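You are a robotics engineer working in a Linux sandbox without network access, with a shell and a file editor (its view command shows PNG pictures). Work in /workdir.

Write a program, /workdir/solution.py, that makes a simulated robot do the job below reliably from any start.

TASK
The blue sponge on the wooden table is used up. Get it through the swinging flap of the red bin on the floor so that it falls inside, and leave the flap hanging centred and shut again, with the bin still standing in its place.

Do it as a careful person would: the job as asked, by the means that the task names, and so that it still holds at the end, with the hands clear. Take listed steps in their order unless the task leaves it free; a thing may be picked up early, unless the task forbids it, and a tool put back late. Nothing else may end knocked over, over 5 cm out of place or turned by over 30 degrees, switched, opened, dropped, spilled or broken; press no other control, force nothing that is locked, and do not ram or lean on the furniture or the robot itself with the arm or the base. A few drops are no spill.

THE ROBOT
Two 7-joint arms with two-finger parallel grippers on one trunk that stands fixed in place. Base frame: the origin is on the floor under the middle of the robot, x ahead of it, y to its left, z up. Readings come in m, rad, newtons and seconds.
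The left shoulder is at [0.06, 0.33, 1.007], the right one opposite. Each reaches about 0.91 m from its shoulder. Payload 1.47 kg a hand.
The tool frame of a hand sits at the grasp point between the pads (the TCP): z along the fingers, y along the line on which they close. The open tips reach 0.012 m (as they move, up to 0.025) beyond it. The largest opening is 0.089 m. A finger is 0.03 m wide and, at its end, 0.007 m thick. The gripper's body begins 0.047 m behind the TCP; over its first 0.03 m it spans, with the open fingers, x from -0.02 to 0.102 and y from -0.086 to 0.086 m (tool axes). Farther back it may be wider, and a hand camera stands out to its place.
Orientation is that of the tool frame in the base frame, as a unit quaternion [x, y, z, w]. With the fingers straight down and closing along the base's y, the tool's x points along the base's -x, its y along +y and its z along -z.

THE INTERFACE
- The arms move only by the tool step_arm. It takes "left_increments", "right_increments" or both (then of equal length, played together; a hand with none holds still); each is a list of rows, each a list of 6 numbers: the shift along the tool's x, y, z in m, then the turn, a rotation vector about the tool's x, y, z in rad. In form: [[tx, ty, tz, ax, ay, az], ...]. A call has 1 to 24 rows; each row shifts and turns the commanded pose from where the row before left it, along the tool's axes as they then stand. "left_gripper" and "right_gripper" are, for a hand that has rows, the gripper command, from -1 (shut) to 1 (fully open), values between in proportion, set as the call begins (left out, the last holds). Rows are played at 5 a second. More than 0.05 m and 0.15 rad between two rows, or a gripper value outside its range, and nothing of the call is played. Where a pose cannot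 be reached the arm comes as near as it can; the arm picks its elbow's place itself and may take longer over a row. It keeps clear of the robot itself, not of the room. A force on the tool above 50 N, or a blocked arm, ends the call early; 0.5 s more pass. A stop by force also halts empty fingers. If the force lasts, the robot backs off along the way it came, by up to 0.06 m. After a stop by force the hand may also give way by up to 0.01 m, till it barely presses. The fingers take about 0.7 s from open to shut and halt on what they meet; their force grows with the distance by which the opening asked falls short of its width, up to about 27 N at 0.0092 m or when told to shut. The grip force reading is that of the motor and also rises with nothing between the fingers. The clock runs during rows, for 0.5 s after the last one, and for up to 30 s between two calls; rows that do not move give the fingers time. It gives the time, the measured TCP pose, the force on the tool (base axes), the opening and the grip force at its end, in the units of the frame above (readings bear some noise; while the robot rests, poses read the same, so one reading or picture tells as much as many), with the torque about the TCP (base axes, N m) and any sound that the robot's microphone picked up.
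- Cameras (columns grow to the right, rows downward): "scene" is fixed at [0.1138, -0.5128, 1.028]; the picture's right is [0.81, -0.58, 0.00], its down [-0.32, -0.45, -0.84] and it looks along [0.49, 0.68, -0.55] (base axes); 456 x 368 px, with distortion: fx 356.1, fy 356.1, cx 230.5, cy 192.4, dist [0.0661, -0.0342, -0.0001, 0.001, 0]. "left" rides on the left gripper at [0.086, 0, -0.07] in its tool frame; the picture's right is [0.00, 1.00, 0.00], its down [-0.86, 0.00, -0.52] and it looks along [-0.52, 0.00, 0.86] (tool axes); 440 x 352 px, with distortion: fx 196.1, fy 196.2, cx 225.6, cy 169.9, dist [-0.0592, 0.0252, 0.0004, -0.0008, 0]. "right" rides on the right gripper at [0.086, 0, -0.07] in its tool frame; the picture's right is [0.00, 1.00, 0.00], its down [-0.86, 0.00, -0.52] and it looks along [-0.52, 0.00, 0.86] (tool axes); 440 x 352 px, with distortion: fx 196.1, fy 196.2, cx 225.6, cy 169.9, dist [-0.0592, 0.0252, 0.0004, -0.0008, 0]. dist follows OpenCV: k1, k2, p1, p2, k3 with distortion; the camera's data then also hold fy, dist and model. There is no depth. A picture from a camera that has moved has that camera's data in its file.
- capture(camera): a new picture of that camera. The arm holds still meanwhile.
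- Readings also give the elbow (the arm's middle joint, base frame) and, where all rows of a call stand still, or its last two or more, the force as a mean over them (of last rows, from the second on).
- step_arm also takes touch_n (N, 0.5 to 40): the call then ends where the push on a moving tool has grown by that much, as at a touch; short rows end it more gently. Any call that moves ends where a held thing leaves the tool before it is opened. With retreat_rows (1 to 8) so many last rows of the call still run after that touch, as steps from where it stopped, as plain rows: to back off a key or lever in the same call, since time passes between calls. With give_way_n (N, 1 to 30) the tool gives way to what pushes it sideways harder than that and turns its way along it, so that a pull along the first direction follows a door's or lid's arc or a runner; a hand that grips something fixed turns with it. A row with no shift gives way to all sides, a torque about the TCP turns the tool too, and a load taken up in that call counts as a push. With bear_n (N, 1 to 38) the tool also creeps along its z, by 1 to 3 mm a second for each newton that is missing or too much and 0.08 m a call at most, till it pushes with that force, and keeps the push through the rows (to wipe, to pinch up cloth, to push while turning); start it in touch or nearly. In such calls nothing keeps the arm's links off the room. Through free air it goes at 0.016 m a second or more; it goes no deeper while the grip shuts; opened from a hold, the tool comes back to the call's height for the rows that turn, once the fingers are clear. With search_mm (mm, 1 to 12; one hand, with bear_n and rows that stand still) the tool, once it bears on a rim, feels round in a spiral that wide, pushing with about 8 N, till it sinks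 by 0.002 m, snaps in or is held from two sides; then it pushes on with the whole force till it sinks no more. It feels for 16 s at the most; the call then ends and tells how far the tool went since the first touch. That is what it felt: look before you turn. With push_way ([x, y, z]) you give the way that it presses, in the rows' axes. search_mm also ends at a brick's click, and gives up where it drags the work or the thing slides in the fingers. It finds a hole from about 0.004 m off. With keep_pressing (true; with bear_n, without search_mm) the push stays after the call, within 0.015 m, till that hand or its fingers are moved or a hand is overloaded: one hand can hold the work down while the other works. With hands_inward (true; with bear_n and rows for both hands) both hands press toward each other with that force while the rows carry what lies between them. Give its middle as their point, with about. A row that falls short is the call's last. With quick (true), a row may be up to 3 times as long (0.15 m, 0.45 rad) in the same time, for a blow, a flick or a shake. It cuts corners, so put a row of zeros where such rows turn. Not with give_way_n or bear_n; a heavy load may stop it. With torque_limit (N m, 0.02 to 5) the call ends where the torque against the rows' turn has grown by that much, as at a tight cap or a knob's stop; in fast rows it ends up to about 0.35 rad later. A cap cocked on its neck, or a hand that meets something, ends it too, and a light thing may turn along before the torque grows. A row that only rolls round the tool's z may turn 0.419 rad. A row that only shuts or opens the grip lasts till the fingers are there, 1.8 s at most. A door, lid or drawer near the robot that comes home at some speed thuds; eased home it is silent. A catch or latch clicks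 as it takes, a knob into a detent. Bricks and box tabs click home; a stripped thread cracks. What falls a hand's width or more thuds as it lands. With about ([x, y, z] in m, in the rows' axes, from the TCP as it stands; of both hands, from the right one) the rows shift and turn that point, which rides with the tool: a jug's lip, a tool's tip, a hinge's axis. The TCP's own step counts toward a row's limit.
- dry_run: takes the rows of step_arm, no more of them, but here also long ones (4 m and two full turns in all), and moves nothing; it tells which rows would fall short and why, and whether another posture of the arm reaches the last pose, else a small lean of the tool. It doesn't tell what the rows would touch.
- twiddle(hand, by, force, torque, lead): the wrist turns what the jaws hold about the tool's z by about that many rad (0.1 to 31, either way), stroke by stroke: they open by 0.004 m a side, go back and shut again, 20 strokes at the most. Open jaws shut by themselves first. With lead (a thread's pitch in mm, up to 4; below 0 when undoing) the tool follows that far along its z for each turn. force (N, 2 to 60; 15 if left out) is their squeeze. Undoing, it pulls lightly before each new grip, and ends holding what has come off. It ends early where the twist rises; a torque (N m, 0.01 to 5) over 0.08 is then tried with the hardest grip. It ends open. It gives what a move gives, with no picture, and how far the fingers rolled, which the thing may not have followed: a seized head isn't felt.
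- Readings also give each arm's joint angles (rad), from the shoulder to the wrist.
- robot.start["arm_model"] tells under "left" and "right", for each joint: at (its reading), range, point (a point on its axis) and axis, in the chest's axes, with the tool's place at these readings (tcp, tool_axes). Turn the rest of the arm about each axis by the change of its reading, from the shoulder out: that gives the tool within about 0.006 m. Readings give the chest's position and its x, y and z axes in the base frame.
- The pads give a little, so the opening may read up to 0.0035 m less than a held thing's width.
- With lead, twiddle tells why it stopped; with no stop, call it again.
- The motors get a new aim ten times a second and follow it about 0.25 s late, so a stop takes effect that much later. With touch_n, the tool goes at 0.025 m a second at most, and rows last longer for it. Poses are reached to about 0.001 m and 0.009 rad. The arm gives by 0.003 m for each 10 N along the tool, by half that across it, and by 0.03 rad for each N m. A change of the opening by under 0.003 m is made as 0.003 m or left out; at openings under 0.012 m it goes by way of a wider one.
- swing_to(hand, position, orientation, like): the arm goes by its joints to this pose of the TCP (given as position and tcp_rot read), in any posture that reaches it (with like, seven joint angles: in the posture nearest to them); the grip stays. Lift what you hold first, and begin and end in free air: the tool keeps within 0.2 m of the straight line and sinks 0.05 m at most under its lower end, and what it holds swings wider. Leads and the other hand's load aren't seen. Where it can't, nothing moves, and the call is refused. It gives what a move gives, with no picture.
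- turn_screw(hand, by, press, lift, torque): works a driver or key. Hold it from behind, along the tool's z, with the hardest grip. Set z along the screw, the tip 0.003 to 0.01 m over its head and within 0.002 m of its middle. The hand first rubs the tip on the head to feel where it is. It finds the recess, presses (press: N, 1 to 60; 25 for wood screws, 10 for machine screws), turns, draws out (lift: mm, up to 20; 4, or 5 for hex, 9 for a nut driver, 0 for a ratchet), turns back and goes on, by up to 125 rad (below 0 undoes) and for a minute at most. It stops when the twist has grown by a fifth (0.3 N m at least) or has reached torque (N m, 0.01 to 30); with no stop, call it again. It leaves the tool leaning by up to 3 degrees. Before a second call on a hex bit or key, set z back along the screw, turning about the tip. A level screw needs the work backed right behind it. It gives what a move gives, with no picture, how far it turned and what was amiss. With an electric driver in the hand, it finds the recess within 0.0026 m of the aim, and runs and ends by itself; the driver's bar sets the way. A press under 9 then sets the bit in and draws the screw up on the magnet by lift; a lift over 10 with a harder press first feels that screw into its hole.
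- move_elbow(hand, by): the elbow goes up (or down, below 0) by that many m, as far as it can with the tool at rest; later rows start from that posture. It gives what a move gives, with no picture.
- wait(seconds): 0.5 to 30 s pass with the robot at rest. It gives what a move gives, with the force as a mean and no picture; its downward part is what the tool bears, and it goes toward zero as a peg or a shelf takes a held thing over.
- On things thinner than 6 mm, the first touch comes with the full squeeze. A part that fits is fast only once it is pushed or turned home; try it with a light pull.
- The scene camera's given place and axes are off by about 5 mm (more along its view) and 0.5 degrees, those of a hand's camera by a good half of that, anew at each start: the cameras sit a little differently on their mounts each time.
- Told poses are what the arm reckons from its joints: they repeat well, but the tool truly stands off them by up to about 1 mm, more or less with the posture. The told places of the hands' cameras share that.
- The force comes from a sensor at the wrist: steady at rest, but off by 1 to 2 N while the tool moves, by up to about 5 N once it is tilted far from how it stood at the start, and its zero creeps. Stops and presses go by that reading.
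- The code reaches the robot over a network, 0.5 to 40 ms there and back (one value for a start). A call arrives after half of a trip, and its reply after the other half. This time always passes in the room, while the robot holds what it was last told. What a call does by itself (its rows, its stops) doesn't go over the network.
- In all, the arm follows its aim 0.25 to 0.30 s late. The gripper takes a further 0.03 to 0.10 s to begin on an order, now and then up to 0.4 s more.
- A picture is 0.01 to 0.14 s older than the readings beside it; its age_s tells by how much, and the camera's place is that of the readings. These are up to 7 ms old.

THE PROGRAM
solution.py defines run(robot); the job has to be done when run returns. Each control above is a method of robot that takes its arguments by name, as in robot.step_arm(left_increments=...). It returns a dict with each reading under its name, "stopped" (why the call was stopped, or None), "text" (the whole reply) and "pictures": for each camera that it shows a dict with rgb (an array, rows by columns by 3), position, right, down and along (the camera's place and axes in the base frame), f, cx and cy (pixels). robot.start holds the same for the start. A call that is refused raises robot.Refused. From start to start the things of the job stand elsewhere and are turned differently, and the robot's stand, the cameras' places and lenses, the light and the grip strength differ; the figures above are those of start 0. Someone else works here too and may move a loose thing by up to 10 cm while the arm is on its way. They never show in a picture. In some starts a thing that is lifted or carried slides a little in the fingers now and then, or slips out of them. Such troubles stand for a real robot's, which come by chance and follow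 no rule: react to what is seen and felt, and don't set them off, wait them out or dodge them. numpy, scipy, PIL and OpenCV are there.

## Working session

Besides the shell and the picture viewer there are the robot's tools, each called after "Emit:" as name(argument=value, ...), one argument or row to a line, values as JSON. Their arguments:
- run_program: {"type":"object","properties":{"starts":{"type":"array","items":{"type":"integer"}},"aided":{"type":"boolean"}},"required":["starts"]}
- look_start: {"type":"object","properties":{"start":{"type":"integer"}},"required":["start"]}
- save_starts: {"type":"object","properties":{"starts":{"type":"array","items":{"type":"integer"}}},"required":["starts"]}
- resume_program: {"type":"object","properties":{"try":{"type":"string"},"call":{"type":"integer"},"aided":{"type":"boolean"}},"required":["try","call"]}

Start 0 reads:
clock: 0.0
left_position: [0.359, 0.1568, 0.7304]
left_tcp_rot: [0.0, 1.0, 0.0, 0.0]
left_ft_force: [0.0, 0.0, 0.0]
left_ft_torque: [0.0, 0.0, 0.0]
left_grip_width: 0.089
left_grasp_force: 0.1
left_joint angles: [0.079, 0.194, 0.391, 2.688, -0.267, 0.283, -2.423]
left_elbow: [0.1619, 0.302, 1.2849]
right_position: [0.5454, -0.1784, 0.7324]
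right_tcp_rot: [0.001, 1.0, 0.0, 0.0]
right_ft_force: [0.0, 0.0, 0.0]
right_ft_torque: [0.0, 0.0, 0.0]
right_grip_width: 0.089
right_grasp_force: 0.0
right_joint angles: [-0.319, 0.644, 0.628, 2.053, -0.63, 0.642, -2.405]
right_elbow: [0.2691, -0.367, 1.216]
chest position: [-0.0001, 0.0, 1.0072]
chest axes: [[1.0, 0.0, 0.0], [0.0, 1.0, 0.0], [0.0, 0.0, 1.0]]
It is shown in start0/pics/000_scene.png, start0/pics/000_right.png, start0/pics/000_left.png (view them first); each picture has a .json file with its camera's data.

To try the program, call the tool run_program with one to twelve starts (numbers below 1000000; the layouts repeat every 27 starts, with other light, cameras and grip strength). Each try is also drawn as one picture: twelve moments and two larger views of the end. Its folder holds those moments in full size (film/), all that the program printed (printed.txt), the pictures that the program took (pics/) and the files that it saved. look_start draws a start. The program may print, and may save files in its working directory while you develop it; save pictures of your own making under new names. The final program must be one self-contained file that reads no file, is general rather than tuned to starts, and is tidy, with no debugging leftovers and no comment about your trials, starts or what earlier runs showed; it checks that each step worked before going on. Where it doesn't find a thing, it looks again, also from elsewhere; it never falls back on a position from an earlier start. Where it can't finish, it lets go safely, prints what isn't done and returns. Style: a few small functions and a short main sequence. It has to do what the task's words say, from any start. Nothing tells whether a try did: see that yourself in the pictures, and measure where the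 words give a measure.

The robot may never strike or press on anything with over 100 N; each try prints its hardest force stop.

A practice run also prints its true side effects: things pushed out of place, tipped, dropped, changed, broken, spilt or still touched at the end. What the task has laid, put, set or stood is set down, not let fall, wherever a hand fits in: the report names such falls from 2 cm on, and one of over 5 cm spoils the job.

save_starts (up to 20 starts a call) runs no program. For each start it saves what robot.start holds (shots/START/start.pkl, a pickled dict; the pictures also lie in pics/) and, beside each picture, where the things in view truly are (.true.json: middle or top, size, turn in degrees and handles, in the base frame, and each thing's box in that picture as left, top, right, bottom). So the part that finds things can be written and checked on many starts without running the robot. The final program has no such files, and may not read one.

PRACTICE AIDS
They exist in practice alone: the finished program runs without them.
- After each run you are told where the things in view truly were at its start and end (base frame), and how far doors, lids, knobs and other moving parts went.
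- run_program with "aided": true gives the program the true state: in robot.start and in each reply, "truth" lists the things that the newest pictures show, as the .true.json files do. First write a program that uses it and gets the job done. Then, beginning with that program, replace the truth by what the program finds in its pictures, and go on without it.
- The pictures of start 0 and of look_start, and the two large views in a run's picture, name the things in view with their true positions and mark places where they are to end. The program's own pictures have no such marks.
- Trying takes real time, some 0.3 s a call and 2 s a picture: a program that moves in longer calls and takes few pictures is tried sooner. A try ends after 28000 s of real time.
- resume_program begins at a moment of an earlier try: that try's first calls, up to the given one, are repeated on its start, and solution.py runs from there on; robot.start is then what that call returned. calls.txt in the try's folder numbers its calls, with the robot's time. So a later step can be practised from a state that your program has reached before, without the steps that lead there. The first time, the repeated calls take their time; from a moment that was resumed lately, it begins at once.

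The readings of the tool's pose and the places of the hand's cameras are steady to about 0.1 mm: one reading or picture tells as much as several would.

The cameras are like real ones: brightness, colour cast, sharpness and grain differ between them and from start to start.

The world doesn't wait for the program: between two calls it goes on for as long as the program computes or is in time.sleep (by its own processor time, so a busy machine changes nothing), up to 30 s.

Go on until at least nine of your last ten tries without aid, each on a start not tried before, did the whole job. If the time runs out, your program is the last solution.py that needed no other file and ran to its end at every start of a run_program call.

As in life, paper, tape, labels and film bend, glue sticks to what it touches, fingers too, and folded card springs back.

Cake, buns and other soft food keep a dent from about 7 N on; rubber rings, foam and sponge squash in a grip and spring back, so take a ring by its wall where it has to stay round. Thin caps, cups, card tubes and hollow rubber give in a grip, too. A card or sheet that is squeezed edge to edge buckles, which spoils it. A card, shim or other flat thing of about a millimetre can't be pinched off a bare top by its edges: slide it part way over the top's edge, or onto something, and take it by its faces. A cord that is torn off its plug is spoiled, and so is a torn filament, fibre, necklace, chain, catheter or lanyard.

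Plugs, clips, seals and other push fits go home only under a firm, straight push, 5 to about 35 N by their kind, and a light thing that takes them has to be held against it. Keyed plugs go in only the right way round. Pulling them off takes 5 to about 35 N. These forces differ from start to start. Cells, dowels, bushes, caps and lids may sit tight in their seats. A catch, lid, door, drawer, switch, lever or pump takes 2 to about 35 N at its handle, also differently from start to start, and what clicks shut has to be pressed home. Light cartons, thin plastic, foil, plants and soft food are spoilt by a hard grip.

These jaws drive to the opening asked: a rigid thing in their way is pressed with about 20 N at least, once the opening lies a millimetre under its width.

```bash
cd /workdir; ls -laR . | head -50; cat start0/pics/*.json
```

```text
.:
total 16
drwxr-xr-x  4 agent agent 4096 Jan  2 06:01 .
drwxr-xr-x 22 root  root  4096 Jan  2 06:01 ..
drwxr-xr-x  2 agent agent 4096 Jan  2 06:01 pics
drwxr-xr-x  3 agent agent 4096 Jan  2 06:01 start0

./pics:
total 8
drwxr-xr-x 2 agent agent 4096 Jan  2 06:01 .
drwxr-xr-x 4 agent agent 4096 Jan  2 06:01 ..

./start0:
total 12
drwxr-xr-x 3 agent agent 4096 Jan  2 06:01 .
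drwxr-xr-x 4 agent agent 4096 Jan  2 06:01 ..
drwxr-xr-x 2 agent agent 4096 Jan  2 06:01 pics

./start0/pics:
total 636
drwxr-xr-x 2 agent agent   4096 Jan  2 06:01 .
drwxr-xr-x 3 agent agent   4096 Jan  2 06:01 ..
-rw-r--r-- 1 agent agent    276 Jan  1  1970 000_left.json
-rw-r--r-- 1 agent agent 197932 Jan  1  1970 000_left.png
-rw-r--r-- 1 agent agent    276 Jan  1  1970 000_right.json
-rw-r--r-- 1 agent agent 177375 Jan  1  1970 000_right.png
-rw-r--r-- 1 agent agent    274 Jan  1  1970 000_scene.json
-rw-r--r-- 1 agent agent 247974 Jan  1  1970 000_scene.png
{"position": [0.2734, 0.1561, 0.8011], "right": [0.0019, 1.0, -0.0001], "down": [0.8555, -0.0016, 0.5179], "along": [0.5179, -0.0012, -0.8554], "f": 196.1, "cx": 225.6, "cy": 169.9, "fy": 196.2, "dist": [-0.0592, 0.0252, 0.0004, -0.0008, 0], "model": "radial", "age_s": 0.033}{"position": [0.4589, -0.1781, 0.8023], "right": [0.0041, 1.0, 0.0003], "down": [0.8558, -0.0036, 0.5172], "along": [0.5172, -0.0018, -0.8558], "f": 196.1, "cx": 225.6, "cy": 169.9, "fy": 196.2, "dist": [-0.0592, 0.0252, 0.0004, -0.0008, 0], "model": "radial", "age_s": 0.027}{"position": [0.1138, -0.5128, 1.028], "right": [0.8129, -0.5825, 0.0], "down": [-0.32, -0.4465, -0.8356], "along": [0.4867, 0.6792, -0.5493], "f": 356.1, "cx": 230.5, "cy": 192.4, "fy": 356.1, "dist": [0.0661, -0.0342, -0.0001, 0.001, 0], "model": "radial", "age_s": 0.077}
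```

View /workdir/start0/pics/000_scene.png

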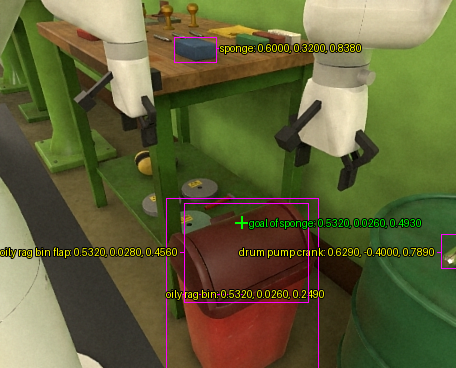

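View /workdir/start0/pics/000_right.png

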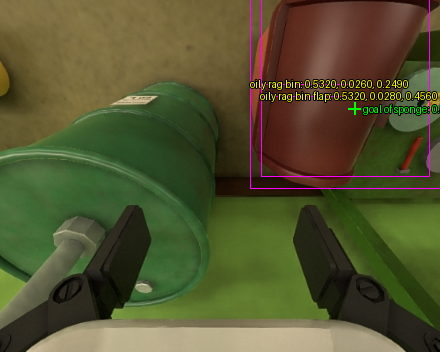

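View /workdir/start0/pics/000_left.png

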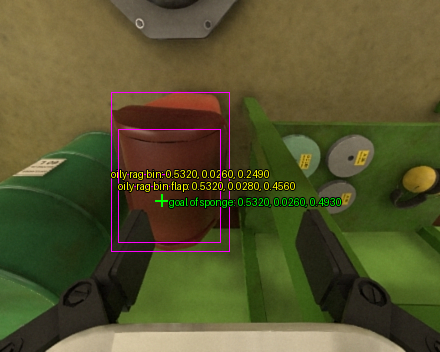

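Emit:
save_starts(
  starts=[0,1,2,3,4,5,6,7,8,9,10,11,12,13,14,15,16,17,18,19],
)

```text
shots/0: start.pkl, pics/000_scene.true.json, pics/000_right.true.json, pics/000_left.true.json
shots/1: start.pkl, pics/000_scene.true.json, pics/000_right.true.json, pics/000_left.true.json
shots/2: start.pkl, pics/000_scene.true.json, pics/000_right.true.json, pics/000_left.true.json
shots/3: start.pkl, pics/000_scene.true.json, pics/000_right.true.json, pics/000_left.true.json
shots/4: start.pkl, pics/000_scene.true.json, pics/000_right.true.json, pics/000_left.true.json
shots/5: start.pkl, pics/000_scene.true.json, pics/000_right.true.json, pics/000_left.true.json
shots/6: start.pkl, pics/000_scene.true.json, pics/000_right.true.json, pics/000_left.true.json
shots/7: start.pkl, pics/000_scene.true.json, pics/000_right.true.json, pics/000_left.true.json
shots/8: start.pkl, pics/000_scene.true.json, pics/000_right.true.json, pics/000_left.true.json
shots/9: start.pkl, pics/000_scene.true.json, pics/000_right.true.json, pics/000_left.true.json
shots/10: start.pkl, pics/000_scene.true.json, pics/000_right.true.json, pics/000_left.true.json
shots/11: start.pkl, pics/000_scene.true.json, pics/000_right.true.json, pics/000_left.true.json
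shots/12: start.pkl, pics/000_scene.true.json, pics/000_right.true.json, pics/000_left.true.json
shots/13: start.pkl, pics/000_scene.true.json, pics/000_right.true.json, pics/000_left.true.json
shots/14: start.pkl, pics/000_scene.true.json, pics/000_right.true.json, pics/000_left.true.json
shots/15: start.pkl, pics/000_scene.true.json, pics/000_right.true.json, pics/000_left.true.json
shots/16: start.pkl, pics/000_scene.true.json, pics/000_right.true.json, pics/000_left.true.json
shots/17: start.pkl, pics/000_scene.true.json, pics/000_right.true.json, pics/000_left.true.json
shots/18: start.pkl, pics/000_scene.true.json, pics/000_right.true.json, pics/000_left.true.json
shots/19: start.pkl, pics/000_scene.true.json, pics/000_right.true.json, pics/000_left.true.json
```

Emit:
look_start(
  start=1,
)

```text
clock: 0.0
left_position: [0.3563, 0.1626, 0.8168]
left_tcp_rot: [0.0, 1.0, 0.0, 0.0]
left_ft_force: [0.0, 0.0, 0.0]
left_ft_torque: [0.0, 0.0, 0.0]
left_grip_width: 0.0888
left_grasp_force: 0.0
left_joint angles: [1.026, -0.169, -0.532, 2.695, -0.154, 0.599, -2.515]
left_elbow: [0.08, 0.348, 1.303]
right_position: [0.5025, -0.1962, 0.81]
right_tcp_rot: [0.002, 1.0, 0.0, 0.001]
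right_ft_force: [0.0, 0.0, 0.0]
right_ft_torque: [0.0, 0.0, 0.0]
right_grip_width: 0.0888
right_grasp_force: 0.0
right_joint angles: [-0.684, 0.407, 0.991, 2.241, -0.517, 0.737, -2.473]
right_elbow: [0.1981, -0.3861, 1.2651]
chest position: [0.0, -0.0001, 1.0069]
chest axes: [[1.0, -0.0004, 0.0], [0.0004, 1.0, 0.0], [0.0, 0.0, 1.0]]
pictures: runs/002_start1/pics/000_scene.png, runs/002_start1/pics/000_right.png, runs/002_start1/pics/000_left.png
```

```bash
cd /workdir; ls shots/0 shots/0/pics; for c in scene left right; do cat shots/0/pics/000_$c.true.json; echo; done; python3 -c "
import pickle
d=pickle.load(open('shots/0/start.pkl','rb'))
for k,v in d.items():
    if k=='pictures':
        for c,p in v.items(): print(c,{a:(b if a!='rgb' else b.shape) for a,b in p.items()})
    else: print(k,repr(v))
"; nproc; free -g; python3 -c "import cv2,scipy,numpy;print(cv2.__version__,scipy.__version__,numpy.__version__)"; pip list 2>/dev/null | head -50
```

```text
shots/0:
pics
start.pkl

shots/0/pics:
000_left.json
000_left.png
000_left.true.json
000_right.json
000_right.png
000_right.true.json
000_scene.json
000_scene.png
000_scene.true.json
{"time_s": 0.0, "things": [{"name": "sponge", "centre": [0.6, 0.32, 0.838], "corners": [[0.569, 0.272, 0.842], [0.631, 0.272, 0.844], [0.631, 0.368, 0.842], [0.569, 0.368, 0.844]], "top_z": 0.855, "box": [174, 37, 216, 62]}, {"name": "oily rag bin", "centre": [0.532, 0.026, 0.249], "size": [0.32, 0.26, 0.497], "yaw": 175.0, "tilt": 0, "foot_top_z": [0.0, 0.497], "box": [166, 198, 318, 386]}, {"name": "drum pump crank", "centre": [0.629, -0.4, 0.789], "handles": [[0.564, -0.4, 0.698]], "moves": "turns", "axis": [1.0, 0.0, 0.0], "pivot": [0.614, -0.4, 0.8], "now": 0.0, "shut_open": [0.0, 360.0], "box": [441, 234, 469, 268]}, {"name": "oily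 rag bin flap", "centre": [0.532, 0.028, 0.456], "handles": [[0.54, 0.12, 0.451]], "moves": "turns", "axis": [-1.0, 0.08, 0.0], "pivot": [0.532, 0.026, 0.484], "now": 0.0, "shut_open": [0.0, -62.0], "box": [184, 203, 308, 302]}]}
{"time_s": 0.0, "things": [{"name": "sponge", "centre": [0.6, 0.32, 0.838], "corners": [[0.569, 0.272, 0.842], [0.631, 0.272, 0.844], [0.631, 0.368, 0.842], [0.569, 0.368, 0.844]], "top_z": 0.855}, {"name": "oily rag bin", "centre": [0.532, 0.026, 0.249], "size": [0.32, 0.26, 0.497], "yaw": 175.0, "tilt": 0, "foot_top_z": [0.0, 0.497], "box": [111, 92, 229, 251]}, {"name": "drum pump crank", "centre": [0.629, -0.4, 0.789], "handles": [[0.564, -0.4, 0.698]], "moves": "turns", "axis": [1.0, 0.0, 0.0], "pivot": [0.614, -0.4, 0.8], "now": 0.0, "shut_open": [0.0, 360.0]}, {"name": "oily rag bin flap", "centre": [0.532, 0.028, 0.456], "handles": [[0.54, 0.12, 0.451]], "moves": "turns", "axis": [-1.0, 0.08, 0.0], "pivot": [0.532, 0.026, 0.484], "now": 0.0, "shut_open": [0.0, -62.0], "box": [118, 129, 220, 242]}]}
{"time_s": 0.0, "things": [{"name": "sponge", "centre": [0.6, 0.32, 0.838], "corners": [[0.569, 0.272, 0.842], [0.631, 0.272, 0.844], [0.631, 0.368, 0.842], [0.569, 0.368, 0.844]], "top_z": 0.855}, {"name": "oily rag bin", "centre": [0.532, 0.026, 0.249], "size": [0.32, 0.26, 0.497], "yaw": 175.0, "tilt": 0, "foot_top_z": [0.0, 0.497], "box": [250, -19, 453, 188]}, {"name": "drum pump crank", "centre": [0.629, -0.4, 0.789], "handles": [[0.564, -0.4, 0.698]], "moves": "turns", "axis": [1.0, 0.0, 0.0], "pivot": [0.614, -0.4, 0.8], "now": 0.0, "shut_open": [0.0, 360.0]}, {"name": "oily rag bin flap", "centre": [0.532, 0.028, 0.456], "handles": [[0.54, 0.12, 0.451]], "moves": "turns", "axis": [-1.0, 0.08, 0.0], "pivot": [0.532, 0.026, 0.484], "now":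 0.0, "shut_open": [0.0, -62.0], "box": [261, -1, 429, 176]}]}
stopped None
text 'clock: 0.0\nleft_position: [0.359, 0.1568, 0.7304]\nleft_tcp_rot: [0.0, 1.0, 0.0, 0.0]\nleft_ft_force: [0.0, 0.0, 0.0]\nleft_ft_torque: [0.0, 0.0, 0.0]\nleft_grip_width: 0.089\nleft_grasp_force: 0.1\nleft_joint angles: [0.079, 0.194, 0.391, 2.688, -0.267, 0.283, -2.423]\nleft_elbow: [0.1619, 0.302, 1.2849]\nright_position: [0.5454, -0.1784, 0.7324]\nright_tcp_rot: [0.001, 1.0, 0.0, 0.0]\nright_ft_force: [0.0, 0.0, 0.0]\nright_ft_torque: [0.0, 0.0, 0.0]\nright_grip_width: 0.089\nright_grasp_force: 0.0\nright_joint angles: [-0.319, 0.644, 0.628, 2.053, -0.63, 0.642, -2.405]\nright_elbow: [0.2691, -0.367, 1.216]\nchest position: [-0.0001, 0.0, 1.0072]\nchest axes: [[1.0, 0.0, 0.0], [0.0, 1.0, 0.0], [0.0, 0.0, 1.0]]'
clock 0.0
left_position [0.359, 0.1568, 0.7304]
left_tcp_rot [0.0, 1.0, 0.0, 0.0]
left_ft_force [0.0, 0.0, 0.0]
left_ft_torque [0.0, 0.0, 0.0]
left_grip_width 0.089
left_grasp_force 0.1
left_joint angles [0.079, 0.194, 0.391, 2.688, -0.267, 0.283, -2.423]
left_elbow [0.1619, 0.302, 1.2849]
right_position [0.5454, -0.1784, 0.7324]
right_tcp_rot [0.001, 1.0, 0.0, 0.0]
right_ft_force [0.0, 0.0, 0.0]
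right_ft_torque [0.0, 0.0, 0.0]
right_grip_width 0.089
right_grasp_force 0.0
right_joint angles [-0.319, 0.644, 0.628, 2.053, -0.63, 0.642, -2.405]
right_elbow [0.2691, -0.367, 1.216]
chest position [-0.0001, 0.0, 1.0072]
chest axes [[1.0, 0.0, 0.0], [0.0, 1.0, 0.0], [0.0, 0.0, 1.0]]
scene {'position': array([ 0.1138, -0.5128,  1.028 ]), 'right': array([ 0.8129, -0.5825,  0.    ]), 'down': array([-0.32  , -0.4465, -0.8356]), 'along': array([ 0.4867,  0.6792, -0.5493]), 'f': 356.1, 'cx': 230.5, 'cy': 192.4, 'fy': 356.1, 'dist': array([ 0.0661, -0.0342, -0.0001,  0.001 ,  0.    ]), 'model': 'radial', 'age_s': 0.077, 'rgb': (368, 456, 3)}
right {'position': array([ 0.4589, -0.1781,  0.8023]), 'right': array([4.1e-03, 1.0e+00, 3.0e-04]), 'down': array([ 0.8558, -0.0036,  0.5172]), 'along': array([ 0.5172, -0.0018, -0.8558]), 'f': 196.1, 'cx': 225.6, 'cy': 169.9, 'fy': 196.2, 'dist': array([-0.0592,  0.0252,  0.0004, -0.0008,  0.    ]), 'model': 'radial', 'age_s': 0.027, 'rgb': (352, 440, 3)}
left {'position': array([0.2734, 0.1561, 0.8011]), 'right': array([ 1.9e-03,  1.0e+00, -1.0e-04]), 'down': array([ 0.8555, -0.0016,  0.5179]), 'along': array([ 0.5179, -0.0012, -0.8554]), 'f': 196.1, 'cx': 225.6, 'cy': 169.9, 'fy': 196.2, 'dist': array([-0.0592,  0.0252,  0.0004, -0.0008,  0.    ]), 'model': 'radial', 'age_s': 0.033, 'rgb': (352, 440, 3)}
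arm_model {'left': {'at': [0.07784, 0.19373, 0.39148, 2.68833, -0.26704, 0.28257, -2.42182], 'range': [[-3.05433, 3.05433], [-2.02458, 2.05949], [-3.05433, 3.05433], [-0.05236, 3.15905], [-3.05433, 3.05433], [-1.65806, 3.10669], [-3.05433, 3.05433]], 'point': [[0.06, 0.33, 0.0], [0.06, 0.33, 0.0], [0.1162, 0.3256, 0.2875], [0.1622, 0.3019, 0.2782], [0.3017, 0.207, -0.0298], [0.3017, 0.207, -0.0298], [0.3589, 0.1569, -0.1267]], 'axis': [[0.0, 0.0, -1.0], [0.0777, 0.997, 0.0], [-0.1919, 0.015, -0.9813], [0.4451, 0.8924, -0.0735], [-0.2105, 0.184, 0.9601], [0.6591, 0.7521, 0.0003], [-0.0008, 0.0002, 1.0]], 'slides': [False, False, False, False, False, False, False], 'tcp': [0.3591, 0.1568, -0.2765], 'tool_axes': [[-1.0, -0.0003, -0.0008], [-0.0003, 1.0, -0.0002], [0.0008, -0.0002, -1.0]]}, 'right': {'at': [-0.31922, 0.64333, 0.62762, 2.05268, -0.62989, 0.64158, -2.40454], 'range': [[-3.05433, 3.05433], [-2.02458, 2.05949], [-3.05433, 3.05433], [-0.05236, 3.15905], [-3.05433, 3.05433], [-1.65806, 3.10669], [-3.05433, 3.05433]], 'point': [[0.06, -0.33, 0.0], [0.06, -0.33, 0.0], [0.2269, -0.3852, 0.2344], [0.2688, -0.3666, 0.2089], [0.4888, -0.2294, -0.0279], [0.4888, -0.2294, -0.0279], [0.5452, -0.1784, -0.1249]], 'axis': [[0.0, 0.0, 1.0], [0.3139, 0.9495, 0.0], [0.5696, -0.1883, 0.8001], [-0.192, 0.916, 0.3523], [0.4442, 0.4012, -0.8011], [-0.6707, 0.7418, -0.0004], [0.0004, -0.0002, -1.0]], 'slides': [False, False, False, False, False, False, False], 'tcp': [0.5453, -0.1784, -0.2747], 'tool_axes': [[-1.0, 0.0019, -0.0004], [0.0019, 1.0, -0.0002], [0.0004, -0.0002, -1.0]]}}
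2
               total        used        free      shared  buff/cache   available
Mem:               3           0           3           0           0           3
Swap:              0           0           0
4.12.0 1.16.1 2.3.5
```

Emit:
save_starts(
  starts=[20,21,22,23,24,25,26,27,28,29,30,31,32,33,34,35,36,37,38,39],
)

```text
shots/20: start.pkl, pics/000_scene.true.json, pics/000_right.true.json, pics/000_left.true.json
shots/21: start.pkl, pics/000_scene.true.json, pics/000_right.true.json, pics/000_left.true.json
shots/22: start.pkl, pics/000_scene.true.json, pics/000_right.true.json, pics/000_left.true.json
shots/23: start.pkl, pics/000_scene.true.json, pics/000_right.true.json, pics/000_left.true.json
shots/24: start.pkl, pics/000_scene.true.json, pics/000_right.true.json, pics/000_left.true.json
shots/25: start.pkl, pics/000_scene.true.json, pics/000_right.true.json, pics/000_left.true.json
shots/26: start.pkl, pics/000_scene.true.json, pics/000_right.true.json, pics/000_left.true.json
shots/27: start.pkl, pics/000_scene.true.json, pics/000_right.true.json, pics/000_left.true.json
shots/28: start.pkl, pics/000_scene.true.json, pics/000_right.true.json, pics/000_left.true.json
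shots/29: start.pkl, pics/000_scene.true.json, pics/000_right.true.json, pics/000_left.true.json
shots/30: start.pkl, pics/000_scene.true.json, pics/000_right.true.json, pics/000_left.true.json
shots/31: start.pkl, pics/000_scene.true.json, pics/000_right.true.json, pics/000_left.true.json
shots/32: start.pkl, pics/000_scene.true.json, pics/000_right.true.json, pics/000_left.true.json
shots/33: start.pkl, pics/000_scene.true.json, pics/000_right.true.json, pics/000_left.true.json
shots/34: start.pkl, pics/000_scene.true.json, pics/000_right.true.json, pics/000_left.true.json
shots/35: start.pkl, pics/000_scene.true.json, pics/000_right.true.json, pics/000_left.true.json
shots/36: start.pkl, pics/000_scene.true.json, pics/000_right.true.json, pics/000_left.true.json
shots/37: start.pkl, pics/000_scene.true.json, pics/000_right.true.json, pics/000_left.true.json
shots/38: start.pkl, pics/000_scene.true.json, pics/000_right.true.json, pics/000_left.true.json
shots/39: start.pkl, pics/000_scene.true.json, pics/000_right.true.json, pics/000_left.true.json
```

```bash
cd /workdir; mkdir -p dev; cat > dev/ls.py <<'E'
import pickle,json,numpy as np,glob
for s in range(40):
    d=pickle.load(open(f'shots/{s}/start.pkl','rb'))
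    t=json.load(open(f'shots/{s}/pics/000_scene.true.json'))['things']
    T={x['name']:x for x in t}
    sp=T.get('sponge'); b=T.get('oily rag bin'); f=T.get('oily rag bin flap')
    c=np.array(sp['corners']); 
    e1=c[1]-c[0]; e2=c[2]-c[0]
    print(s,'sp',sp['centre'],sp['top_z'],'%.0f'%np.degrees(np.arctan2(e1[1],e1[0])),np.round([np.linalg.norm(e1),np.linalg.norm(e2)],3),'bin',b['centre'],b['size'],b['yaw'],'piv',f['pivot'],f['axis'],f['shut_open'],'L',d['left_position'],'R',d['right_position'],'cam',d['pictures']['scene']['position'], [k for k in T if k not in('sponge','oily rag bin','oily rag bin flap')])
E
python3 dev/ls.py
```

```text
0 sp [0.6, 0.32, 0.838] 0.855 0 [0.062 0.114] bin [0.532, 0.026, 0.249] [0.32, 0.26, 0.497] 175.0 piv [0.532, 0.026, 0.484] [-1.0, 0.08, 0.0] [0.0, -62.0] L [0.359, 0.1568, 0.7304] R [0.5454, -0.1784, 0.7324] cam [ 0.1138 -0.5128  1.028 ] ['drum pump crank']Traceback (most recent call last):
  File "/workdir/dev/ls.py", line 9, in <module>
    print(s,'sp',sp['centre'],sp['top_z'],'%.0f'%np.degrees(np.arctan2(e1[1],e1[0])),np.round([np.linalg.norm(e1),np.linalg.norm(e2)],3),'bin',b['centre'],b['size'],b['yaw'],'piv',f['pivot'],f['axis'],f['shut_open'],'L',d['left_position'],'R',d['right_position'],'cam',d['pictures']['scene']['position'], [k for k in T if k not in('sponge','oily rag bin','oily rag bin flap')])
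                                                                                                                                                                                    ~^^^^^^^^^
TypeError: 'NoneType' object is not subscriptable
```

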